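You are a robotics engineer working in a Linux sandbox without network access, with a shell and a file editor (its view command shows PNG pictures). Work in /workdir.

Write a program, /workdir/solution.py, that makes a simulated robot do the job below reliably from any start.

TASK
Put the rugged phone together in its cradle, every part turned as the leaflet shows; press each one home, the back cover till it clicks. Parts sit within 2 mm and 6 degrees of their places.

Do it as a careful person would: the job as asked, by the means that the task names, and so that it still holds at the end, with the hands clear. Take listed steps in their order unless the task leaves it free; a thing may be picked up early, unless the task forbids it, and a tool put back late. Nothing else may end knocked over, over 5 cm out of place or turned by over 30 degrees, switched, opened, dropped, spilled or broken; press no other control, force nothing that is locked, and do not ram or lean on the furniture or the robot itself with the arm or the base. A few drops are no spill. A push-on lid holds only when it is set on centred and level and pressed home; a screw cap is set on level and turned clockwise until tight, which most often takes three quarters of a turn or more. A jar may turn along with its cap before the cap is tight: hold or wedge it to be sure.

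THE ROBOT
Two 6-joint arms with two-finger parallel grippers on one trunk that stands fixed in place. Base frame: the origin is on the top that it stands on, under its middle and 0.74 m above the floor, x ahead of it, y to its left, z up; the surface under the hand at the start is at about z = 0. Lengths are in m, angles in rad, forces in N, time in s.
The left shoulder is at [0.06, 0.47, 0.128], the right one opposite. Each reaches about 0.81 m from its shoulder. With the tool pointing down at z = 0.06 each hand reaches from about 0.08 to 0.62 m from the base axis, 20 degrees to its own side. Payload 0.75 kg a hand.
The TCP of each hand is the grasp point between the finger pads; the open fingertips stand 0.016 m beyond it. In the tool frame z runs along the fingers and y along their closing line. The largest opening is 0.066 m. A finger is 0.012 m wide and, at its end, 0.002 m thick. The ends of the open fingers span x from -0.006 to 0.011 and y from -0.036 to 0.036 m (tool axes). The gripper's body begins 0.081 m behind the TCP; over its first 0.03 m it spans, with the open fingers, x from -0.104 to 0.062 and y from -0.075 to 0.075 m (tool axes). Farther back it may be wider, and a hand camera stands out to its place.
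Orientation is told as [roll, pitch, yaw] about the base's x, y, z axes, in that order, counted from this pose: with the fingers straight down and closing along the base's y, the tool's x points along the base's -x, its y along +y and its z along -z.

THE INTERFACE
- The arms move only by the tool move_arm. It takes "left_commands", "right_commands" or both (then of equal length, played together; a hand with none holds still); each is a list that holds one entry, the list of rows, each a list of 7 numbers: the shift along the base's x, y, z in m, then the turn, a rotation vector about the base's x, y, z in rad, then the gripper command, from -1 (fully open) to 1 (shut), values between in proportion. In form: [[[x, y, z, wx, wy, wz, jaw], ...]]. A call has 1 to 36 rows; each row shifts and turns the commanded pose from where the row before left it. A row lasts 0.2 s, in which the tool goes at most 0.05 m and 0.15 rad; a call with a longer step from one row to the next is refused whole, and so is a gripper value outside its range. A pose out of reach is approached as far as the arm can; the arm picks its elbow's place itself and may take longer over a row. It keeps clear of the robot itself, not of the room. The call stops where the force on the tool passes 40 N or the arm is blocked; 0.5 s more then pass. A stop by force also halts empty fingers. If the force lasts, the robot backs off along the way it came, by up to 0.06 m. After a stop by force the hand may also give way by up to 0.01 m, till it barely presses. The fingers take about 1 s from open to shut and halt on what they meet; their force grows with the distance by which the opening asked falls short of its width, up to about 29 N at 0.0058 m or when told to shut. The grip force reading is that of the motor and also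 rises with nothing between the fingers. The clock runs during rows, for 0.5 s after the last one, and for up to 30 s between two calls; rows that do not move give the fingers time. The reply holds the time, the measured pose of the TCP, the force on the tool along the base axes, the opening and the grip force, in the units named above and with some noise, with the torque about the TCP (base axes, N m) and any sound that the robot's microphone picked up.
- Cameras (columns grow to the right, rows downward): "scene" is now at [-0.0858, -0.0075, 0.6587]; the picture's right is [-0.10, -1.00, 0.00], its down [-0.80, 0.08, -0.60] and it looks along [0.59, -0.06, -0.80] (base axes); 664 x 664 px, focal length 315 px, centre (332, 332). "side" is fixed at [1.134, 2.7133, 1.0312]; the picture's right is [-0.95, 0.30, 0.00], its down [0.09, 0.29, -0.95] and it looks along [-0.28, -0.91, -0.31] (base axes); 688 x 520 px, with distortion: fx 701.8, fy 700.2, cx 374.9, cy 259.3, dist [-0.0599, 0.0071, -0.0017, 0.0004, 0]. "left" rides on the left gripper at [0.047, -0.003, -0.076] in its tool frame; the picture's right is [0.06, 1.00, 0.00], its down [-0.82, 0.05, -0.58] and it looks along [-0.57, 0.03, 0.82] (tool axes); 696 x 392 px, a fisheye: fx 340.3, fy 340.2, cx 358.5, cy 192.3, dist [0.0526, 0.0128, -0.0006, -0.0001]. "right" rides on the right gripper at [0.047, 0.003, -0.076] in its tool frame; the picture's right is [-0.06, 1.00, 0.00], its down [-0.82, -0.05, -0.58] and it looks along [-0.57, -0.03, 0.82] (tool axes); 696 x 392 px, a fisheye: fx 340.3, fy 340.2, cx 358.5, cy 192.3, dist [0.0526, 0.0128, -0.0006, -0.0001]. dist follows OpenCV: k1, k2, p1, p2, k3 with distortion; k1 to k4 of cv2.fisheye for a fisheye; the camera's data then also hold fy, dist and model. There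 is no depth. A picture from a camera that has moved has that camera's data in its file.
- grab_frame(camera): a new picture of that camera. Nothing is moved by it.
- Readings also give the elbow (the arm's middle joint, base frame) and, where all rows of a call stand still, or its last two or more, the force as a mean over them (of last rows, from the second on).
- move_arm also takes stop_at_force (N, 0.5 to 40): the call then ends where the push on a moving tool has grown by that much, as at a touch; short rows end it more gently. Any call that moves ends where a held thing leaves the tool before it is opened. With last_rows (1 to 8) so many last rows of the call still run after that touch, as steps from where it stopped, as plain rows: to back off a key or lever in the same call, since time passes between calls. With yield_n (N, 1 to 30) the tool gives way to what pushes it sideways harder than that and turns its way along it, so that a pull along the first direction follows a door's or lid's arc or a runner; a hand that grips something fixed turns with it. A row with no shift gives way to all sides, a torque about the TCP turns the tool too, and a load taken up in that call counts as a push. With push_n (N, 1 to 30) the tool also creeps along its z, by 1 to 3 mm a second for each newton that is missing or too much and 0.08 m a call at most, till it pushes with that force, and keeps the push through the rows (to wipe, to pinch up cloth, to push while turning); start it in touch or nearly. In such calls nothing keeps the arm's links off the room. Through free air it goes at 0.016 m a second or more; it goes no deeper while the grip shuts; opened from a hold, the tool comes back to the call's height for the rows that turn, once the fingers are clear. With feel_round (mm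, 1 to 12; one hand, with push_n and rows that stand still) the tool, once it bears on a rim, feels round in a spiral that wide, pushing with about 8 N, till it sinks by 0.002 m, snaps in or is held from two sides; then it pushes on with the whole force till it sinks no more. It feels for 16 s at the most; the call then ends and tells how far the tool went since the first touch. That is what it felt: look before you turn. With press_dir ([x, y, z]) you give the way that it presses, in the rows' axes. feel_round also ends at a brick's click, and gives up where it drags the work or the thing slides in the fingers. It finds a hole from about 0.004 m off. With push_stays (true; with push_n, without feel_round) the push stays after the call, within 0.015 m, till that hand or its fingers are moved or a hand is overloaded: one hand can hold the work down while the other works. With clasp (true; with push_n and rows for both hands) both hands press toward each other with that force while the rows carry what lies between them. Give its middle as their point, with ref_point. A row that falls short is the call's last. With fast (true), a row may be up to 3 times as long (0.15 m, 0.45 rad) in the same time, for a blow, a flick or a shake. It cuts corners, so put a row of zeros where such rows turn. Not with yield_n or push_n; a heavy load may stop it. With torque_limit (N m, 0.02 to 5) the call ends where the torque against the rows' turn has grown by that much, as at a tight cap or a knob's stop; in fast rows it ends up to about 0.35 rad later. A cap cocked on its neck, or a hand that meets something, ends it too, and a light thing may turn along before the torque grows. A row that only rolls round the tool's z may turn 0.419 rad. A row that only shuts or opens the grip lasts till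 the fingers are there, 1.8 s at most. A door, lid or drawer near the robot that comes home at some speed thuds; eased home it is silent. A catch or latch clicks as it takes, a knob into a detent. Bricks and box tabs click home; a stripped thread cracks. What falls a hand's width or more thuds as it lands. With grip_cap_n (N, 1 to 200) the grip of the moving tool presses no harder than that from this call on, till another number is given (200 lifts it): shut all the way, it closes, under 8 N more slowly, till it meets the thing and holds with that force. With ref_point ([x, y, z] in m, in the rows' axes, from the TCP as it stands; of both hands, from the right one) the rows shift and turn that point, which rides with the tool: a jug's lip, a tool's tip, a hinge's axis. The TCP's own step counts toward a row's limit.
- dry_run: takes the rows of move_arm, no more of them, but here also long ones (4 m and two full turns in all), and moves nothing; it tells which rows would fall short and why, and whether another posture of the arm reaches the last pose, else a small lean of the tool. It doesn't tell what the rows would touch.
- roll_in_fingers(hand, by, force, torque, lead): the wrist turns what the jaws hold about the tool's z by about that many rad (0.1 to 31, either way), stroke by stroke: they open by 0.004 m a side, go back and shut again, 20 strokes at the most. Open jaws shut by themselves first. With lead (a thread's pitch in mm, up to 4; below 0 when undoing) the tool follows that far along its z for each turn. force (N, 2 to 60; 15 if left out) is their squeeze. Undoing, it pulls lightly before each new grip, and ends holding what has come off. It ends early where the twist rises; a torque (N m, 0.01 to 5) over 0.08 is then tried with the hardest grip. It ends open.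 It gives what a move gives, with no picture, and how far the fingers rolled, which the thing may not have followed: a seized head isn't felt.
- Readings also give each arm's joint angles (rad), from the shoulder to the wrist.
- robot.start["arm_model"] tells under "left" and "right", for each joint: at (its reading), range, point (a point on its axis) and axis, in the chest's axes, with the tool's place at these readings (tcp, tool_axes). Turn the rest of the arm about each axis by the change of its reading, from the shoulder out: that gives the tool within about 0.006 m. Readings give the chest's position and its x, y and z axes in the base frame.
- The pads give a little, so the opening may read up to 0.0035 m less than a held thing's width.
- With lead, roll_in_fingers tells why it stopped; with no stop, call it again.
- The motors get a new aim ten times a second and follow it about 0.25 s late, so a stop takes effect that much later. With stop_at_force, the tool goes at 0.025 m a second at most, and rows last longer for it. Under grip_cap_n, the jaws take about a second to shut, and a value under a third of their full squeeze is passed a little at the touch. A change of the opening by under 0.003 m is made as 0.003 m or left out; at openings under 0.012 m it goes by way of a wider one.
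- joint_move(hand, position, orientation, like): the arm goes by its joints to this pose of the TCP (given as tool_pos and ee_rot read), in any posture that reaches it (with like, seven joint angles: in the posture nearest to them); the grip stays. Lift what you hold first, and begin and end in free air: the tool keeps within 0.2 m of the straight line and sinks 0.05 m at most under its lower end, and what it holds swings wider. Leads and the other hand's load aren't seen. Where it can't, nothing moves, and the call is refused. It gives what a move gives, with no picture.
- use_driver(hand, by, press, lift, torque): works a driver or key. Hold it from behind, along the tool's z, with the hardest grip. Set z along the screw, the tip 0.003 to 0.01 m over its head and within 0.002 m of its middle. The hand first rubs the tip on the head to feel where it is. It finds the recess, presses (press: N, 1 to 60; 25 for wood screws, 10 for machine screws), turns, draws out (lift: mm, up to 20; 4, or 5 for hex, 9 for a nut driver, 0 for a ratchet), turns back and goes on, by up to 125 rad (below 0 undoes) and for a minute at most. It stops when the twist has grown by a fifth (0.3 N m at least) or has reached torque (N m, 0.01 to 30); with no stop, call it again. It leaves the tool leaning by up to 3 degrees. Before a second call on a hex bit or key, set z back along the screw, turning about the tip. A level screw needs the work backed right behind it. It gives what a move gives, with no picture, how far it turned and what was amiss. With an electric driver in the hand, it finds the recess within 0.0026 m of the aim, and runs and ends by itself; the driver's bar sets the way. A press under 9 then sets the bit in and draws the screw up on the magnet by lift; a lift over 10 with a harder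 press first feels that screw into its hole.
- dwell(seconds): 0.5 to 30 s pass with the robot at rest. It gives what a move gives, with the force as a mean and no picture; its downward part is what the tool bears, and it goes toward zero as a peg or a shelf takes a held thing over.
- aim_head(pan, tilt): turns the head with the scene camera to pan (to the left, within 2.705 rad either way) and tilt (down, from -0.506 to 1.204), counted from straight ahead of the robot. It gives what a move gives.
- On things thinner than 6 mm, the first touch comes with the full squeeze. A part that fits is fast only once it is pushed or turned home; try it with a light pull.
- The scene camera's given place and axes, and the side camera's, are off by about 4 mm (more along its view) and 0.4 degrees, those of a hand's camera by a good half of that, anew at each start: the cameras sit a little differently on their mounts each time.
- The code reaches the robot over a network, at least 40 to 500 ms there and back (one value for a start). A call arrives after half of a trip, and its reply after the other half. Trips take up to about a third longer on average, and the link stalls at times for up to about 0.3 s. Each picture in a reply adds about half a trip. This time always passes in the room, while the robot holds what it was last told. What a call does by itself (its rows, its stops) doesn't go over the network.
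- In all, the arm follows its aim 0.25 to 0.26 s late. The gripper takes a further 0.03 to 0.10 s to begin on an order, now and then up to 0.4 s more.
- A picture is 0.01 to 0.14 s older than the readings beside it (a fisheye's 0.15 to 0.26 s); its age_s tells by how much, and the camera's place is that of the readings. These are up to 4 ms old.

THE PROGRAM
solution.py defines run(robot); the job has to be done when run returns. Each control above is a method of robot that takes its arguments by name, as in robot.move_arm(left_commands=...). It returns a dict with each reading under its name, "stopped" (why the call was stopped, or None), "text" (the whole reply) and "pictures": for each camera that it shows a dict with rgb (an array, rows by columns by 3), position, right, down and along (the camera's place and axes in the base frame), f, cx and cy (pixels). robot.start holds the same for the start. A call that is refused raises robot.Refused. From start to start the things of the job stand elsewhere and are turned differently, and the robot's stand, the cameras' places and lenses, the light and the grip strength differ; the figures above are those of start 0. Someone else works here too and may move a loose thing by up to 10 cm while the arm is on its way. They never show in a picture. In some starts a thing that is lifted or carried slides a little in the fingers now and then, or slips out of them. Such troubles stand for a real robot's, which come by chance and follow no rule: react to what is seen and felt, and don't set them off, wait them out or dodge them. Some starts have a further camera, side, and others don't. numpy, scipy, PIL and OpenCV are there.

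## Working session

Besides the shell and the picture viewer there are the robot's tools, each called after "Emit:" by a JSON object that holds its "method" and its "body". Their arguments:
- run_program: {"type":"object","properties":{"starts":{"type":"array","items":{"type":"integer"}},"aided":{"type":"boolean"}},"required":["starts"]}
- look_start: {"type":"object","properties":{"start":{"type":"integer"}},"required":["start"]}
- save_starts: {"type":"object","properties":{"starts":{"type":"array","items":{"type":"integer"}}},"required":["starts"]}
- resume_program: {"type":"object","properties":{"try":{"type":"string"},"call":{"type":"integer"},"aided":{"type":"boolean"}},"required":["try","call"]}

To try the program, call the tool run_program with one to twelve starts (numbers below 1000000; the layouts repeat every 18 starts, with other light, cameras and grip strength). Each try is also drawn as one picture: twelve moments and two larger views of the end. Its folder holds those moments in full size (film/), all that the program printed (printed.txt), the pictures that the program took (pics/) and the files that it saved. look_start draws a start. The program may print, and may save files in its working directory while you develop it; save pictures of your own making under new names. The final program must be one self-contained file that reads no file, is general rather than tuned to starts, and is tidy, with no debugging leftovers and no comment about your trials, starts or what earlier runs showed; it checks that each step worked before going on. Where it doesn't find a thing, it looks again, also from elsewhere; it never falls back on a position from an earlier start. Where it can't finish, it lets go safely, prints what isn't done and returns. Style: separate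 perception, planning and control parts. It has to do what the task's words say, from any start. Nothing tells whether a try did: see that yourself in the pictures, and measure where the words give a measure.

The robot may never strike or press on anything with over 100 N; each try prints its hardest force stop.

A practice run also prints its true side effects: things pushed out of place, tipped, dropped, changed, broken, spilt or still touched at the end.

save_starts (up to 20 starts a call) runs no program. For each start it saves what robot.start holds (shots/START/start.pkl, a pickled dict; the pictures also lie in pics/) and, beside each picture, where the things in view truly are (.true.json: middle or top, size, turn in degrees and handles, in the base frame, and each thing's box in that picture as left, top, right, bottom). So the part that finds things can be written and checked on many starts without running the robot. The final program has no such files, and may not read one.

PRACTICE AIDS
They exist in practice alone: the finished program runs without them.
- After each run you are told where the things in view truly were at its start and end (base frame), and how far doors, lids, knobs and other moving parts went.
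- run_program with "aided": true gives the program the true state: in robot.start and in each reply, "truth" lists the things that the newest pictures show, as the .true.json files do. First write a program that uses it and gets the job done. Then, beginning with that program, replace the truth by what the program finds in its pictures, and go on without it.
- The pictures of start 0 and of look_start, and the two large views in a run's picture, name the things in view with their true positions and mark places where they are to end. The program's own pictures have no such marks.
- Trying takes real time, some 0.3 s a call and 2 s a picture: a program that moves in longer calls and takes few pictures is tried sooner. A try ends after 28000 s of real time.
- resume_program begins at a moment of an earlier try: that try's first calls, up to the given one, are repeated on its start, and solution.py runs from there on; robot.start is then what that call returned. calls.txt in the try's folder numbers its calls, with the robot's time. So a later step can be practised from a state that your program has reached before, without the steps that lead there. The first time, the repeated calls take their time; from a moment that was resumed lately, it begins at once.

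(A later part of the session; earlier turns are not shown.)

```bash
cd /workdir && cat src/d_find.py src/e_hand.py src/f_locate.py
```

```text
# ======================================================================================
# Perception: parts, cradle and fingers
# ======================================================================================

SIDES = ((1, 0, 0), (-1, 0, 0), (0, 1, 0), (0, -1, 0))


def side_of(shape, outwards, z):
    """The ends of one side of a rectangle at a height."""
    half = np.array([shape.length, shape.width, 0]) / 2
    middle, way = np.array([shape.x, shape.y, z]) + half * outwards, half * (1 - np.abs(outwards))
    return middle - way, middle + way


def facing(eye, point, outwards):
    """How far an upright face is turned to the eye: the tangent of the slant at which it shows."""
    return (eye - point) @ outwards / (eye[2] - point[2])


def part_edges(part, eye):
    """A part's edges in its own frame as they show from the eye, trusted by how sharp they are."""
    pieces = []
    pitch = max(1.2, part.body.length / 60)
    for shape in part.shapes:
        if shape.round:
            angles = np.linspace(0, 2 * np.pi, int(np.pi * shape.length / pitch), endpoint=False)
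            outwards = np.c_[np.cos(angles), np.sin(angles), 0 * angles]
            points = outwards * shape.length / 2 + (shape.x, shape.y, shape.top)
            crease = shape.raised & (((eye - points) * outwards).sum(1) > 0)
            pieces.append(Edges(points, np.cross(UP, outwards), outwards, 0 * points + shape.contrast,
                                np.where(crease, 0.3, 1.0)))
            continue
        margin = 9.0 if shape.length > 100 else 0.8
        for outwards in SIDES:
            start, end = side_of(shape, outwards, shape.top)
            if np.linalg.norm(end - start) < 3:
                continue
            slant = facing(eye, start, outwards) if shape.raised else -1.0
            if slant > 0:
                pieces.append(Edges.along(start, end, outwards, (0, 0, 0), 0.15, pitch, margin))
            else:
                pieces.append(Edges.along(start, end, outwards, shape.contrast, 1.0, pitch, margin))
            if shape is part.body and slant > 0.25:
                pieces.append(Edges.along(*side_of(shape, outwards, 0.2), outwards, shape.contrast, 0.4, pitch, margin))
    return Edges.join(pieces)


def bar_edges(eye):
    """The tops of the cradle's four white bars."""
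    pieces = []
    for bar in BARS:
        for outwards in SIDES:
            start, end = side_of(bar, outwards, bar.top)
            crease = facing(eye, start, outwards) > 0
            if crease or np.dot(outwards, (bar.x, bar.y, 0)) >= 0:
                pieces.append(Edges.along(start, end, outwards, (-1, 0, 0), 0.4 if crease else 1.0, 2.5, 1.2))
    return Edges.join(pieces)


@lru_cache(maxsize=None)
def pad_edges():
    return Edges.join([Edges.along(*side_of(pad, outwards, pad.top), outwards, (-1, 0, 1), 0.7, 1.4, 0.5)
                       for pad in PADS for outwards in SIDES])


def frame_edges(eye):
    """The phone frame's outline beside the bars, the inside of its long rims, and its gold pads."""
    pieces = []
    for side in (1, -1):
        y, z = (36.75, FLOOR) if side * eye[1] < 36.75 else (36.9, 17.2)
        pieces.append(Edges.along((-58, side * y, z), (42, side * y, z), (0, side, 0), (-1, -1, -1), 0.5, 2.5))
    for outwards in SIDES:
        axis = 1 if outwards[0] else 0
        start, _ = side_of(CRADLE.body, outwards, LEDGE)
        if facing(eye, start, outwards) > 0:
            start = start + (0, 0, -3.8) - 0.1 * np.array(outwards)
        for span in ((27, 34), (-27, -34)) if axis else ((50, 77), (-50, -77)):
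            ends = np.array([start, start])
            ends[:, axis] = span
            pieces.append(Edges.along(*ends, outwards, (0, 0, 1), 0.3, 2.5, 0))
    return Edges.join(pieces + [pad_edges()])


def phone_edges(eye, seated):
    """The edges of the frame and of the parts that sit in it, in the frame's own axes."""
    solids = {part: (pose, part.size) for part, pose in seated.items()}
    pieces = [frame_edges(eye).in_sight(eye, solids.values())]
    for part, pose in seated.items():
        edges = part_edges(part, apply(inverse(pose), eye)).placed(pose)
        edges.weights = 0.3 * edges.weights
        pieces.append(edges.in_sight(eye, [solid for other, solid in solids.items() if other is not part]))
    return Edges.join(pieces)


def mat_colour(image):
    pixels = image[::3, ::3].reshape(-1, 3)
    red, green, blue = pixels.T
    bluish = (blue > 1.35 * red + 4) & (green > 1.15 * red) & (blue > green) & (blue < 1.7 * green)
    return np.median(pixels[bluish], axis=0) if bluish.sum() > 200 else np.array(MAT)


def features(image, ground):
    """At half the resolution: how each pixel's colour differs from the ground's, and how its edge runs."""
    logs = np.log(cv2.GaussianBlur(image, (0, 0), 1.0) + 12) - np.log(np.float32(ground) + 12)
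    red, green, blue = cv2.split(logs)
    hue = cv2.merge([red - blue, 2.0 * (green - 0.4 * red - 0.6 * blue)])
    strength = np.linalg.norm(hue, axis=2, keepdims=True)
    tint = np.dstack([hue / np.sqrt(strength + 0.05), 0.3 * green])
    dx, dy = (cv2.Sobel(logs, cv2.CV_32F, 1 - k, k, scale=0.125) for k in (0, 1))
    run = np.dstack([(dx * dx - dy * dy).sum(2), 2 * (dx * dy).sum(2)])
    run /= (dx * dx + dy * dy).sum(2, keepdims=True) + 0.07 ** 2
    return cv2.pyrDown(tint), cv2.pyrDown(run)


@lru_cache(maxsize=96)
def template(part, yaw, scale, ground):
    """The features of a part seen from above with a rim of ground, and the mask of the two."""
    extent = np.max([(abs(s.x) + s.length / 2, abs(s.y) + s.width / 2) for s in part.shapes], axis=0) + 2.5 / scale
    half = int(np.linalg.norm(extent) * scale) + 1
    steps = np.arange(-4 * half, 4 * half + 1) / (4 * scale)
    x = steps[None] * np.cos(yaw) + steps[:, None] * np.sin(yaw)
    y = steps[:, None] * np.cos(yaw) - steps[None] * np.sin(yaw)
    image = np.full(x.shape + (3,), ground, np.float32)
    for shape in part.shapes:
        u, v = abs(x - shape.x) / shape.length, abs(y - shape.y) / shape.width
        image[(np.hypot(u, v) if shape.round else np.maximum(u, v)) < 0.5] = shape.colour
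    mask = np.float32((abs(x) < extent[0]) & (abs(y) < extent[1]))[::4, ::4]
    return [layer * mask[..., None] for layer in features(cv2.pyrDown(image), ground)], mask


def search(views, part, plane, size, yaws=None, fineness=1.0, ground=MAT):
    """Where on a window of a plane the views show most nearly the part: the likeness, up to 1, and the pose."""
    span = np.linalg.norm(part.size[:2])
    scale = float(np.clip(60 / span, 0.45, 1.5)) * fineness
    if yaws is None:
        count = int(np.ceil(max(56, span * 0.8) * fineness ** 2 / part.symmetry)) if part.symmetry else 1
        yaws = np.arange(count) * 2 * np.pi / max(1, part.symmetry) / count
    window, cover, sums, energies = np.array(size) + 1.2 * span + 12 / scale, 0.0, [0.0, 0.0], [0.0, 0.0]
    for view in views:
        image, seen = view.flatten(plane @ make_pose(UP * part.body.top), window, 2 * scale)
        seen = np.float32(cv2.pyrDown(np.float32(seen)) > 0.95)
        cover += seen
        for k, layer in enumerate(features(image, mat_colour(view.image) * ground / MAT)):
            sums[k] += layer * seen[..., None]
            energies[k] += (layer ** 2).sum(2) * seen
    best = (0.0, plane)
    for yaw in yaws:
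        drawn, mask = template(part, float(yaw), scale, ground)
        likeness = 0.0
        for layer, energy, model in zip(sums, energies, drawn):
            own = (model ** 2).sum(2)
            shown = 0.75 * cv2.matchTemplate(cover, own, cv2.TM_CCORR) + 0.25 * len(views) * own.sum()
            likeness += cv2.matchTemplate(layer, model, cv2.TM_CCORR) / (cv2.matchTemplate(energy, mask, cv2.TM_CCORR) + shown)
        _, top, _, pixel = cv2.minMaxLoc(likeness)
        if top > best[0]:
            offset = (np.array(pixel) + len(mask) // 2 - (np.array(image.shape[1::-1]) - 1) / 4) / scale
            best = (top, plane @ level_pose(*offset, 0.0, yaw))
    return best


def search_near(views, part, pose, size, degrees=12):
    """The same around a pose that is roughly known, on the ground that lies there."""
    yaws = np.radians(np.arange(-degrees, degrees + 1, 3)) if part.symmetry else [0.0]
    in_cradle = part is not COVER and np.all(abs(pose[:2, 3]) < CRADLE.size[:2] / 2)
    return search(views, part, pose, (size, size), yaws, ground=GREY if in_cradle else MAT)


# ======================================================================================
# Perception: the robot's own hands
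# ======================================================================================

FULL_OPENING = 66.0
TIP = make_pose((3.5, 0, 16))
FINGER_OUTLINE = np.array([(-5, 0, 0), (5, 0, 0), (5, 1.7, 0), (14, 21.5, -45), (14.5, 150, -46),
                           (-200, 150, -60), (-200, 8, -80), (-30, 7, -70)])
FINGER_EDGES = (((4.95, -0.07, 0), (-9.9, 0, 0), (0, -1, 0)),
                ((4.95, 1.68, 0), (4.8, 10.46, -24), (1, 0, 0)),
                ((-4.95, -0.07, 0), (-8.66, 2.4, -24), (-1, 0, 0)))


def camera_pose(picture):
    return make_pose(1000 * np.array(picture["position"]),
                     orthonormal([picture[axis] for axis in ("right", "down", "along")]))


def finger_edges(opening):
    """The dark fingers' silhouette, in the frame of the point between their tips."""
    pieces = []
    for mirror in np.array([(1, 1, 1), (1, -1, 1)]):
        for start, way, outwards in FINGER_EDGES:
            start = np.add(start, (0, opening / 2, 0))
            pieces.append(Edges.along(start * mirror, (start + way) * mirror, outwards * mirror, (1, 1, 1), margin=2.0))
    return Edges.join(pieces)


def fit_mount(shots, nominal):
    """The camera's pose from the fingertips, by pictures of the fingers at several openings."""
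    views = [(View(picture, nominal), finger_edges(opening)) for picture, opening in shots]
    return fit_edges(lambda pose: [(view.at(pose), edges) for view, edges in views],
                     nominal, spread(3.0, 0.3), (24, 16, 10, 6, 3, 2), moves_camera=True)


class HandModel(Linkage):
    """Where the fingertips truly are in the world at given joint readings, learnt from sightings.

    It holds an offset and a first harmonic for each joint, and a step each for the base and the tool.
    """
    SIGMA = np.r_[[0.05] * 6, [0.005] * 12, 8, 8, 2, 0.005, 0.005, 0.03, 1, 1, 1, 0.005, 0.005, 0.005]

    def __init__(self, chain, base, mount):
        self.chain, self.base, self.mount = chain, base, mount
        self.values, self.covariance = np.zeros(30), np.diag(self.SIGMA ** 2)
        self.sightings = []

    def harmonics(self, joints):
        bend = joints - self.chain.rest
        return np.array([np.ones(6), np.sin(bend), np.cos(bend) - 1])

    def forward(self, joints):
        tool, axes, points = self.chain.forward(joints + (self.values[:18].reshape(3, 6) * self.harmonics(joints)).sum(0))
        base = nudged(self.base, self.values[18:24])
        return base @ tool @ nudged(TIP, self.values[24:]), axes @ base[:3, :3].T, apply(base, points)

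    def linearised(self, joints):
        """The camera's pose, how it changes with the values, and the scatter that no model takes away."""
        tips, axes, points = self.forward(joints)
        camera = tips @ self.mount
        by_joint = twists(axes, points, camera[:3, 3])
        slopes = [by_joint * factor for factor in self.harmonics(joints)]
        for turn, origin in ((np.eye(3), self.base[:3, 3] + self.values[18:21]), (tips[:3, :3], tips[:3, 3])):
            slopes += [np.r_[turn, np.zeros((3, 3))], twists(turn.T, origin, camera[:3, 3])]
        return camera, np.hstack(slopes), by_joint @ by_joint.T * 0.0007 ** 2 + spread(0.1, 0.02)

    def camera(self, joints):
        """The camera's pose and the covariance of that."""
        camera, slopes, scatter = self.linearised(joints)
        return camera, slopes @ self.covariance @ slopes.T + scatter

    def learn(self, joints, fit):
        """Adds a fit of the camera's pose and solves for all values anew."""
        self.sightings.append((joints, fit))
        for _ in range(3):
            information, pull = np.diag(self.SIGMA ** -2.0), -self.values / self.SIGMA ** 2
            for joints, fit in self.sightings:
                camera, slopes, scatter = self.linearised(joints)
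                gain = slopes.T @ np.linalg.inv(np.eye(6) + fit.information @ scatter)
                information += gain @ fit.information @ slopes
                pull += gain @ (fit.information @ step_between(camera, fit.pose) + fit.pull)
            self.covariance = np.linalg.inv(information)
            self.values = self.values + self.covariance @ pull


def hand_view(picture, pose, mount, opening):
    """A hand camera's view with the fingers masked out."""
    view = View(picture, pose)
    for side in (1, -1):
        view.hide(apply(pose @ inverse(mount), (FINGER_OUTLINE + (0, opening / 2, 0)) * (1, side, 1)))
    return view


def fit_camera(view, covariance, solids=(), untouched=True):
    """Places a view by the cradle's bars and, while it lies untouched between them, the phone's frame."""
    def scene(pose):
        eye = pose[:3, 3]
        edges = Edges.join([bar_edges(eye), frame_edges(eye)]) if untouched else bar_edges(eye)
        return [(view.at(pose), edges.in_sight(eye, solids))]

    doubt = np.sqrt(np.trace(covariance[:3, :3])) * view.focal[0] / np.linalg.norm(view.position)
    reaches = [reach for reach in (12, 8, 6) if reach < 3 * doubt] + [4, 2.5, 2]
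    return fit_edges(scene, view.pose, 2 * covariance, reaches, moves_camera=True)


def first_camera_fit(view, covariance):
    """Places a view that may be far off: finds the cradle in it, then fits its edges."""
    _, cradle = search([view], CRADLE, np.eye(4), (110, 110), np.radians(np.arange(-12, 13, 2)))
    return fit_camera(view.at(inverse(cradle) @ view.pose), covariance)


# ======================================================================================
# Perception: where things lie
# ======================================================================================

LIKE = 0.45


def likeness_of(match):
    return match[0]


def find_cradle(picture):
    """The cradle in a picture from the head: the likeness, and the pose of the robot's base in the world."""
    likeness, cradle = search([View(picture, camera_pose(picture))], CRADLE, make_pose((300, 0, 0)), (400, 600))
    return likeness, inverse(level_pose(*cradle[:3, 3], wrapped(yaw_of(cradle) + np.pi / 2, np.pi) - np.pi / 2))


def fit_phone(view, pose, seated, solids):
    """Fits the phone, which can slide a little in its cradle."""
    def scene(pose):
        edges = phone_edges(apply(inverse(pose), view.position), seated).placed(pose)
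        return [(view, edges.in_sight(view.position, solids))]

    return fit_edges(scene, pose, spread((0.8, 0.8, 0.25), (0.08, 0.08, 0.5)), (6, 4, 2.5, 2))


def fit_part(views, part, pose, covariance, solids=(), reaches=(6, 4, 2.5, 2)):
    """Fits a part's edges in some views."""
    def scene(pose):
        return [(view, part_edges(part, apply(inverse(pose), view.position)).placed(pose).in_sight(view.position, solids))
                for view in views]

    return fit_edges(scene, pose, covariance, reaches)


def fit_held(view, part, held):
    """Fits a part in the fingers, where it may have slid. The view is placed in the fingertips' frame."""
    doubt = spread((1.0, 0.3, 0.05), (0.3, 1.5, 0.5 if part.symmetry else 0.01))
    fit = fit_part([view], part, held, doubt)
    doubt = spread((1.5, 0.3, 0.7), (0.3, 6.0, 0.5 if part.symmetry else 0.01))
    slid = max((fit_part([view], part, shifted(held, x), doubt) for x in (0, -2, 2, -4, 4, -6, 6)),
               key=lambda other: other.agreement)
    note("slid", fit.agreement, slid.agreement, step_between(held, slid.pose) * DEG)  # dev
    return slid if slid.agreement > fit.agreement + 0.12 else fit


def turned_round(views, part, pose):
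    """Whether the views show a part's mark at the opposite end from where the pose has it."""
    if part.symmetry != 1:
        return False
    mark, steps = part.shapes[1], np.linspace(-0.35, 0.35, 6)
    points = np.array([(mark.x + u * mark.length, mark.y + v * mark.width, mark.top) for u, v in product(steps, steps)])
    contrast, votes = np.subtract(mark.colour, part.body.colour), []
    for view in views:
        here, there = (view.project(apply(pose, points * (side, side, 1))) for side in (1, -1))
        seen = view.shows(here) & view.shows(there)
        votes.extend((view.sample(here) - view.sample(there))[seen] @ contrast / (contrast @ contrast))
    note("mark", len(votes), np.mean(votes) if votes else 0.0)  # dev
    return len(votes) > 10 and np.mean(votes) < -0.1


def outline(part, pose, margin=0.0):
    half = part.size[:2] / 2 + margin
    return apply(pose, [(x * half[0], y * half[1], part.body.top) for x, y in ((1, 1), (-1, 1), (-1, -1), (1, -1))])


def without(views, things):
    """The views with these things, each a part and its pose, masked out."""
    views = [copy(view) for view in views]
    for view in views:
        for part, pose in things:
            view.hide(outline(part, pose))
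    return views


def best_match(views, part, foot):
    """The place in any one of the views that is most like the part: the likeness and the pose."""
    best = (0.0, np.eye(4))
    for view in views:
        height = view.position[2]
        plane = level_pose(*(view.position + view.pose[:3, 2] * 0.75 * height)[:2], foot)
        likeness, pose = search([view], part, plane, (1.3 * height, 0.85 * height), fineness=0.6)
        if likeness > LIKE - 0.05:
            best = max(best, search([view], part, level_pose(*pose[:3, 3]), (8, 8)), key=likeness_of)
    return best


def find_parts(views, parts):
    """The poses of those parts that the views show. The surest match goes first and claims its place."""
    feet = {part: MAT_TOP if part is COVER else RISER_TOP for part in parts}
    views = without(views, [(CRADLE, np.eye(4))])
    matches, found = {part: best_match(views, part, feet[part]) for part in parts}, {}
    while matches:
        part = max(matches, key=lambda candidate: likeness_of(matches[candidate]))
        likeness, pose = matches.pop(part)
        note("found", part.name, likeness, pose[:3, 3], np.degrees(yaw_of(pose)))  # dev
        if likeness < LIKE:
            break
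        found[part], views = pose, without(views, [(part, pose)])
        for other, (_, rival) in matches.items():
            if np.all(abs(apply(inverse(pose), rival[:3, 3])[:2]) < part.size[:2] / 2 + 3):
                matches[other] = best_match(views, other, feet[other])
    return found


def find_stray(views, part, centre, size):
    """Finds a part that may lie on anything and at a slant, in views from several sides: a score and its pose."""
    guesses = [search(views, part, level_pose(*centre[:2], foot), (size, size), fineness=0.7, ground=ground)
               for foot in (10, 14, 18, 23) for ground in (MAT, GREY)]
    tried, best = [], (0.0, guesses[0][1])
    for _, pose in sorted(guesses, key=likeness_of, reverse=True):
        if any(np.linalg.norm((pose - other)[:2, 3]) < 4 for other in tried):
            continue
        tried.append(pose)
        for step in (1.0, 1.0, 0.5):
            changes = [np.zeros(6), *(sign * step * np.diag([0, 0, 3, 0.25, 0.25, 0])[2:5] for sign in (1, -1))]
            likeness, pose = max((search_near(views, part, nudged(pose, change), 6, 6) for change in np.vstack(changes)),
                                 key=likeness_of)
        doubt = spread(2.0, (8, 8, 4 if part.symmetry else 0.01))
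        fit = fit_part(views, part, pose, doubt)
        if turned_round(views, part, fit.pose):
            fit = fit_part(views, part, fit.pose @ level_pose(0, 0, 0, np.pi), doubt)
        note("stray", likeness, fit.agreement, fit.pose[:3, 3], np.degrees(tilt_of(fit.pose)))  # dev
        best = max(best, ((likeness + fit.agreement) / 2, fit.pose), key=likeness_of)
    return best


class Bench:
    """What is known of the things on the mat. Seats are poses in the phone, whose own pose is frame."""

    def __init__(self):
        self.frame = np.eye(4)
        self.places, self.seats, self.seated, self.risers = {}, {}, {}, []

    def seat(self, part):
        return self.frame @ self.seats[part]

    def enter(self, part, pose):
        """Notes a part that is seen for the first time. Its seat is the one that takes the least turn."""
        self.places[part] = pose
        self.seats[part] = level_pose(*part.seat, yaw_of(pose) - wrapped(yaw_of(pose), 2 * np.pi / max(1, part.symmetry)))
        if part is not COVER:
            self.risers.append((levelled(pose, 0.0), (*0.8 * part.size[:2], RISER_TOP)))

    def update(self, part, pose):
        """Notes where a part has got to. Of the turns that look alike, it keeps the one it had."""
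        if part not in self.seats:
            return self.enter(part, pose)
        turn = yaw_of(self.places[part]) - yaw_of(pose)
        pose = pose @ level_pose(0, 0, 0, turn - (wrapped(turn, 2 * np.pi / part.symmetry) if part.symmetry else 0.0))
        on_riser = any(np.linalg.norm((pose - riser)[:2, 3]) < max(size[:2]) / 2 for riser, size in self.risers)
        support = RISER_TOP if on_riser and pose[2, 3] > (MAT_TOP + RISER_TOP) / 2 else MAT_TOP
        flat = np.all(abs(outline(part, pose)[:, 2] - part.body.top - support) < 2.5)
        self.places[part] = levelled(pose, support) if flat else pose

    def others(self, part=None):
        """The other parts, loose or seated, each with its pose."""
        poses = {**self.places, **{other: self.seat(other) for other in self.seated}}
        return [(other, pose) for other, pose in poses.items() if other is not part]

    def solids(self, part=None):
        return [(pose, other.size) for other, pose in self.others(part)]

    def obstacles(self, part):
        """All that stands up from the mat but for this part."""
        bars = [(level_pose(bar.x, bar.y, 0), (bar.length, bar.width, bar.top)) for bar in BARS]
        return [*self.solids(part), *self.risers, *bars, (self.frame, (*CRADLE.size[:2], FENCE_TOP))]

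    def in_pocket(self, part):
        """Whether the part lies over its pocket and no higher than the fences around that."""
        misses = outline(part, self.places[part]) - outline(part, self.seat(part))
        return np.linalg.norm(misses[:, :2], axis=1).max() < 2.0 and misses[:, 2].max() < 3.2
```

```bash
cd /workdir && cat src/g_plan.py src/h_control.py
```

```text
# ======================================================================================
# Planning
# ======================================================================================


def downward(x, y, z, yaw=0.0, tilt=0.0):
    """Fingertips pointing down. At yaw 0 they close along x, with the camera on the robot's side."""
    axes = np.array([(0, -1, 0), (-1, 0, 0), (0, 0, -1)], float).T
    return make_pose((x, y, z), rotation((0, 0, yaw)) @ axes @ rotation((0, tilt, 0)))


def upright(tips, position):
    """Fingertips pointing down at a position, closing the same way as the given ones."""
    return downward(*position, np.arctan2(-tips[1, 1], -tips[0, 1]))


def posture(model, pose):
    """The joint angles for a pose of the fingertips, and how awkward they are; infinite if out of reach."""
    joints = model.solve(pose, model.chain.rest)
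    joints[5] = wrapped(joints[5])
    tips, _, points = model.forward(joints)
    shoulder, elbow, wrist = points[[1, 2, 4]]
    stretch = np.linalg.norm(wrist - shoulder) / (np.linalg.norm(elbow - shoulder) + np.linalg.norm(wrist - elbow))
    margin = np.min(np.abs(joints[:, None] - model.chain.limits))
    inside = np.all((model.chain.limits[:, 0] < joints) & (joints < model.chain.limits[:, 1]))
    if not inside or margin < 0.15 or stretch > 0.985 or np.linalg.norm(step_between(tips, pose)) > 0.5:
        return joints, np.inf
    return joints, (max(0.0, stretch - 0.86) / 0.02) ** 2 + (joints[5] / 2) ** 2


def intrusion(points, obstacles):
    """How deep the deepest of some points lies under the top of an obstacle."""
    depth = 0.0
    for pose, size in obstacles:
        local = apply(inverse(pose), points)
        inside = np.all(abs(local[:, :2]) < np.array(size[:2]) / 2, axis=1)
        depth = max(depth, np.max(size[2] - local[inside, 2], initial=0.0))
    return depth


def finger_room(tips, width, obstacles):
    """How far fingers at a pose may open around a part of that width, and what the lack of room costs."""
    options = []
    for margin in (14, 10, 7):
        opening = min(FULL_OPENING, width + margin)
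        points = [(x * (6 + 0.2 * up), side * y, -up) for x in (-1, 0, 1) for side in (1, -1) for up in (0, 4, 8)
                  for y in np.linspace(width / 2 + 1, opening / 2 + 3 + 0.45 * up, 4)]
        options.append((opening, (14 - margin) / 2 + 30 * intrusion(apply(tips, points), obstacles)))
    return min(options, key=lambda option: option[1])


def fitting_way(part):
    """The way of holding that has room in the phone: the closing line's angle in degrees, and its offset."""
    return 90 * part.grip_axis, 0


def all_ways(part):
    if part.handle.round:
        return [(angle, 0) for angle in (0, 45, 90, 135)]
    return [(angle, offset) for angle, side in ((0, part.handle.width), (90, part.handle.length))
            for offset in (0, 3, -3, 6, -6, 12, -12) if abs(offset) <= side / 2]


@dataclass
class Grasp:
    """hold is the fingertips' pose in the part's frame, width the part's between them."""
    way: tuple
    hold: np.ndarray
    width: float
    opening: float
    cramped: bool
    arm: "Arm" = None


def plan_grasp(arms, part, pose, goal, obstacles, ways):
    """The grasp with which a part is best taken from a pose to a goal; ways gives each way's extra cost."""
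    options = []
    for way, turn, tilt in product(ways, (0, np.pi), np.radians((0, 4, -4, 8, -8, 13, -13, 19, -19, 26, -26))):
        height = part.grip_height + 5 * abs(np.sin(tilt))
        hold = level_pose(0, 0, 0, np.radians(way[0])) @ downward(0, way[1], height, turn, tilt)
        width = part.handle.width if way[0] else part.handle.length
        leans = np.degrees([tilt_of(place @ hold) for place in (pose, goal)])
        if width < FULL_OPENING - 6 and leans.max() < 32:
            opening, cramp = finger_room(pose @ hold, width, obstacles)
            cost = ways[way] + abs(way[1]) + np.mean((leans / 5) ** 2) + cramp
            options.append((cost, Grasp(way, hold, width, opening, cramp > 0)))
    least, best = np.inf, None
    for (cost, grasp), arm in product(sorted(options, key=lambda option: option[0]), arms):
        if cost < least:
            cost += sum(posture(arm.model, shifted(place @ grasp.hold, z=20))[1] for place in (pose, goal))
            if cost < least:
                least, best = cost, replace(grasp, arm=arm)
    return best


def free_spot(model, part, pose, held, obstacles):
    """The nearest pose on the mat at which a held part has room all round and the arm is at ease."""
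    half = part.size[:2] / 2 + (5 if part is COVER else 16)
    footprint = [(x, y, 0) for x, y in product(*(np.linspace(-h, h, int(h / 3) + 2) for h in half))]
    grid = product(np.arange(-320, 321, 15), np.arange(-80, 141, 15), (yaw_of(pose), np.pi / 2, -np.pi / 2))
    for x, y, yaw in sorted(grid, key=lambda spot: np.hypot(*(spot[:2] - pose[:2, 3])) + 50 * abs(wrapped(spot[2] - yaw_of(pose)))):
        spot = level_pose(x, y, MAT_TOP, yaw)
        corners = outline(part, spot, 3.0)[:, :2]
        if (np.all((MAT_CORNERS[0] < corners) & (corners < MAT_CORNERS[1])) and not intrusion(apply(spot, footprint), obstacles)
                and posture(model, shifted(spot @ inverse(held), z=20))[1] < 4):
            return spot
    return None


def plan_circle(arms, point, distance):
    """The arm that best looks at a point from three sides, and the poses of its fingertips for that."""
    plans = []
    for arm in arms:
        sides = [min(((posture(arm.model, pose)[1] + (tilt / 8) ** 2, pose) for tilt in (0, 10, -10, 20, -20)
                      for pose in [downward(point[0], min(point[1], 170), RISER_TOP, yaw, np.radians(tilt))
                                   @ make_pose((12, 0, -distance))]), key=lambda side: side[0])
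                 for yaw in (-1.5, 0.0, 1.5)]
        plans.append((sum(min(cost, 100) for cost, _ in sides), arm, [pose for cost, pose in sides if np.isfinite(cost)]))
    return min(plans, key=lambda plan: plan[0])[1:]


# ======================================================================================
# Control
# ======================================================================================

TOUCH = 5.5


class Setback(Exception):
    """A step that did not work out and may be tried again."""


class Play:
    """Each joint sticks within a band around its aim. This tracks the band and the aim's place in it."""
    WIDTH = np.array([4.0, 13.0, 7.0, 3.0, 1.5, 5.0]) / 1000
    JITTER = np.array([0.8, 1.2, 1.5, 1.0, 3.0, 1.5]) / 1000

    def __init__(self):
        self.slack, self.width = np.zeros(6), self.WIDTH.copy()
        self.covariance = np.array([np.diag([width, 0.3 * width]) ** 2 for width in self.WIDTH])

    def doubt(self):
        self.covariance[:, 0, 0], self.covariance[:, 0, 1], self.covariance[:, 1, 0] = (3 * self.WIDTH) ** 2, 0.0, 0.0

    def forget(self):
        self.slack[:] = 0.0
        self.doubt()

    def update(self, aimed, moved, last_run):
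        """last_run is how far each joint was meant to go since it last turned back."""
        self.slack += aimed - moved
        self.covariance[:, 0, 0] += (0.05 * np.abs(moved).max()) ** 2 + 0.0004 ** 2
        self.covariance[:, 1, 1] += (0.01 * self.WIDTH) ** 2
        for joint in range(6):
            side = np.sign(last_run[joint])
            if not (abs(last_run[joint]) > 0.01 or side * moved[joint] > 0.001):
                side = np.sign(self.slack[joint])
                if abs(self.slack[joint]) < self.width[joint]:
                    continue
            row, covariance = np.array([1.0, -side]), self.covariance[joint]
            gain = covariance @ row / (row @ covariance @ row + self.JITTER[joint] ** 2)
            change = gain * (side * self.width[joint] - self.slack[joint])
            self.slack[joint] += change[0]
            self.width[joint] += change[1]
            covariance -= np.outer(gain, row @ covariance)
        self.width = np.clip(self.width, 0.4 * self.WIDTH, 2.0 * self.WIDTH)
        self.slack = np.clip(self.slack, -self.width, self.width)


class Arm:
    """One arm, steered by the pose of the point between its fingertips."""
    STIFFNESS = np.array([52.0, 330.0, 175.0, 50.0, 90.0, 50.0]) * 1000

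    def __init__(self, robot, name, base):
        self.robot, self.name, self.side = robot, name, -1 if name == "left" else 1
        self.chain = Chain(robot.start["arm_model"][name], np.array(robot.start["chest position"]))
        self.base, self.play, self.jaw, self.snaps = base, Play(), -1.0, 0
        self.read(robot.start)
        tips = self.chain.forward(self.joints)[0] @ TIP
        self.model = HandModel(self.chain, base, inverse(tips) @ camera_pose(robot.start["pictures"][name]))

    def read(self, reply):
        own = {key[len(self.name) + 1:]: value for key, value in reply.items() if key.startswith(self.name)}
        axes = Rotation.from_euler("xyz", own["ee_rot"]).as_matrix() * (-1, 1, -1)
        self.joints = self.chain.solve(make_pose(1000 * np.array(own["tool_pos"]), axes),
                                       np.array(own["joint angles"])[Chain.JOINTS])
        self.opening = 1000 * own["grip_width"]
        self.force = self.base[:3, :3] @ own.get("mean force", own["force"])
        self.reply = reply  # dev

    @property
    def tips(self):
        return self.model.forward(self.joints)[0]

    def miss(self, target):
        return step_between(self.tips, target)

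    def send(self, steps, **options):
        """Plays steps, given in the base's axes, and counts the snaps that are heard meanwhile."""
        rows = [[*(float(v) for v in np.r_[step[:3] / 1000, step[3:]]), self.jaw] for step in steps]
        try:
            reply = self.robot.move_arm(**{self.name + "_commands": [rows]}, **options)
        except self.robot.Refused as refusal:
            raise Setback(f"a move of the {self.name} arm was refused: {refusal}") from refusal
        self.read(reply)
        heard = str(reply.get("heard"))
        self.snaps += heard.count("snap") + heard.count("click")
        if reply["stopped"]:
            self.play.forget()
        if reply["stopped"] and "feel_round" not in options:
            raise Setback(f"the {self.name} arm was stopped: {reply['stopped']}")

    def aim(self, joints, slack):
        """What the motors have to aim at for the joints to stand there against their weight."""
        points = self.chain.forward(joints)[2]
        reach = np.linalg.norm((points[4] - points[1])[:2])
        return joints + slack + np.array([0, 13 - 0.06 * reach, -15, 0, 0, 0]) / 1000

    def steer(self, aims, rest):
        poses = [self.chain.forward(aim)[0] for aim in aims]
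        self.send([step_between(*pair) for pair in zip(poses, poses[1:])] + [np.zeros(6)] * rest)

    def follow(self, targets, rest):
        """Goes through joint targets, a row each, taking up the play wherever a joint turns back."""
        start, place, slack = self.joints, self.joints, self.play.slack
        aims, last_run = [self.aim(place, slack)], np.zeros(6)
        for target in targets:
            way = np.where(abs(target - place) > 0.002, target - place, 0.0)
            last_run = np.where(way * last_run < 0, way, last_run + way)
            place, slack = place + way, np.where(way != 0, np.sign(way) * self.play.width, slack)
            aims.append(self.aim(place, slack))
        self.steer(aims, rest)
        self.play.update(place + slack - start - self.play.slack, self.joints - start, last_run)

    def line(self, step, pace):
        """Joint targets along a straight step, easing in and out, up to so many millimetres apart."""
        start, targets = self.tips, [self.joints]
        count = int(1.5 * max(np.linalg.norm(step[:3]), 250 * np.linalg.norm(step[3:])) / pace) + 2
        for phase in np.arange(1, count + 1) / count:
            targets.append(self.model.solve(nudged(start, step * phase ** 2 * (3 - 2 * phase)), targets[-1]))
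        return targets[1:]

    def move(self, target, pace=25.0, rest=1):
        """Goes straight to a pose, turning the long way round where the wrist would meet its limit."""
        step = self.miss(target)
        targets = self.line(step, pace)
        if abs(targets[-1][5]) > np.pi:
            step[3:] -= 2 * np.pi * unit(step[3:])
            targets = self.line(step, pace)
        for batch in np.array_split(targets, len(targets) // 32 + 1):
            self.follow(batch, rest)

    def rise(self, height, rest=1):
        if height > self.tips[2, 3]:
            self.move(shifted(self.tips, z=height - self.tips[2, 3]), 6.0, rest)

    def park(self):
        """Goes up and aside, out of the other arm's way."""
        place = downward(self.side * 330, 0, 180)
        if np.linalg.norm(self.miss(place)[:3]) > 30:
            self.rise(60)
            self.move(place)

    def slopes(self):
        """The level directions out from the shoulder and round it, and the joints' rates for those and up."""
        tips, axes, points = self.model.forward(self.joints)
        outwards = unit((points[4] - points[1]) * (1, 1, 0))
        ways = np.array([outwards, np.cross(UP, outwards), UP])
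        return ways, np.linalg.solve(twists(axes, points, tips[:3, 3]), np.r_[ways.T, np.zeros((3, 3))]).T

    def cone(self):
        """The least and most way outwards per way down at which neither shoulder nor elbow turns back."""
        outwards, _, up = self.slopes()[1]
        bounds = up[1:3] / outwards[1:3]
        return max([-0.6, *bounds[bounds < 0]]), min([0.6, *bounds[bounds > 0]])

    def slant(self):
        """The level part, per way down, of the descent that leaves most room to steer."""
        return self.slopes()[0][0, :2] * np.mean(self.cone())

    def over(self, target, height):
        """The pose at a height from which that descent leads to the target."""
        return shifted(target, *(-height * self.slant()), height)

    def hover(self, target, height, turn=0.012):
        """Comes to stand over a pose, with the joints already bearing the way they go down to it."""
        for _ in range(4):
            miss = self.miss(self.over(target, height + 8))
            if np.linalg.norm(miss[:2]) < 2.0 and -6 < miss[2] < 3 and np.linalg.norm(miss[3:]) < turn:
                break
            self.move(self.over(target, height + 8), pace=10)
            note("hover", self.miss(self.over(target, height + 8)) * DEG)  # dev
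        ways, miss = self.slopes()[0], self.miss(self.over(target, height))
        outwards = ways[0] @ miss[:3]
        slant = np.mean(self.cone()) + np.array([-0.3, 0.3]) * np.ptp(self.cone())
        miss[:3] += ways[0] * (np.clip(outwards, *sorted(-miss[2] * slant)) - outwards)
        self.follow(self.line(miss, 8.0), rest=2)

    def shift(self, sideways, down):
        """A small step without turning, which the arm makes most evenly. It takes up the waist's play."""
        start, (ways, rates) = self.joints, self.slopes()
        way = np.array([np.clip(ways[0, :2] @ sideways, *sorted(down * np.array(self.cone()))), ways[1, :2] @ sideways, -down])
        wanted = way @ rates
        if abs(wanted[0]) > 0.0003:
            way[1] += 0.7 * (np.sign(wanted[0]) * self.play.width[0] - self.play.slack[0]) / rates[1, 0]
        turn = self.chain.forward(start)[0][:3, :3] @ self.tips[:3, :3].T
        self.send([np.r_[turn @ (way @ ways), 0, 0, 0] / 2] * 2)
        self.play.update(way @ rates, self.joints - start, wanted)

    def glide(self, target, within=0.3):
        """Sinks to a pose in ever shorter steps, steering sideways on the way, unless it meets something."""
        for _ in range(20):
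            miss = self.miss(target)[:3]
            if miss[2] > -within or self.force[2] > TOUCH:
                break
            down, slant = min(4.0, 0.25 - 0.4 * miss[2]), self.slant()
            astray = miss[:2] + slant * miss[2]
            self.shift(slant * down + astray * np.clip(abs(astray), 0.5, 0.9), down)
        return self.miss(target)

    def sink(self, target):
        """Lowers the hand until it bears lightly on something; tells how high over the target that is."""
        top, sent = self.tips[2, 3], 0.0
        while sent - (top - self.tips[2, 3]) < 2.0 and self.force[2] < TOUCH and sent < 8:
            self.shift(0.5 * self.miss(target)[:2], 0.9)
            sent += 0.9
        return -self.miss(target)[2]

    def rest(self):
        """Puts the aims of shoulder and elbow in the middle of their play, so that the hand cannot slump."""
        slack = self.play.slack.copy()
        self.play.slack[1:3] = 0.0
        self.steer(self.aim(self.joints, np.linspace(slack, self.play.slack, 3)), rest=0)

    def bear(self, force):
        """Winds the joints up or down so that the hand, resting on something, presses straight down."""
        tips, axes, points = self.model.forward(self.joints)
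        outwards = self.slopes()[0][0]
        excess = UP * (self.force[2] - force) + 0.7 * outwards * (outwards @ self.force)
        change = excess @ twists(axes, points, tips[:3, 3])[:3] / self.STIFFNESS
        wound = -self.force[2] * twists(axes, points, tips[:3, 3])[2] / self.STIFFNESS
        self.steer(self.aim(self.joints, self.play.slack) + np.linspace(wound, wound + change, 4), rest=3)

    def feel_for_pocket(self):
        self.send([np.zeros(6)] * 2, push_n=5, feel_round=2.5, press_dir=[0.0, 0.0, -1.0])
        self.send([np.zeros(6)] * 3)
        self.play.doubt()

    def set_opening(self, opening):
        """The fingers go to this opening with the next move."""
        self.jaw = float(np.clip(1 - 2 * opening / FULL_OPENING, -1, 1))

    def open_to(self, opening):
        self.set_opening(opening)
        self.send([np.zeros(6)] * 3)

    def picture(self):
        return self.robot.grab_frame(camera=self.name)["pictures"][self.name]

    def look(self):
        """A new view from the hand, and the covariance of its pose."""
        pose, covariance = self.model.camera(self.joints)
        return hand_view(self.picture(), pose, self.model.mount, self.opening), covariance
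```

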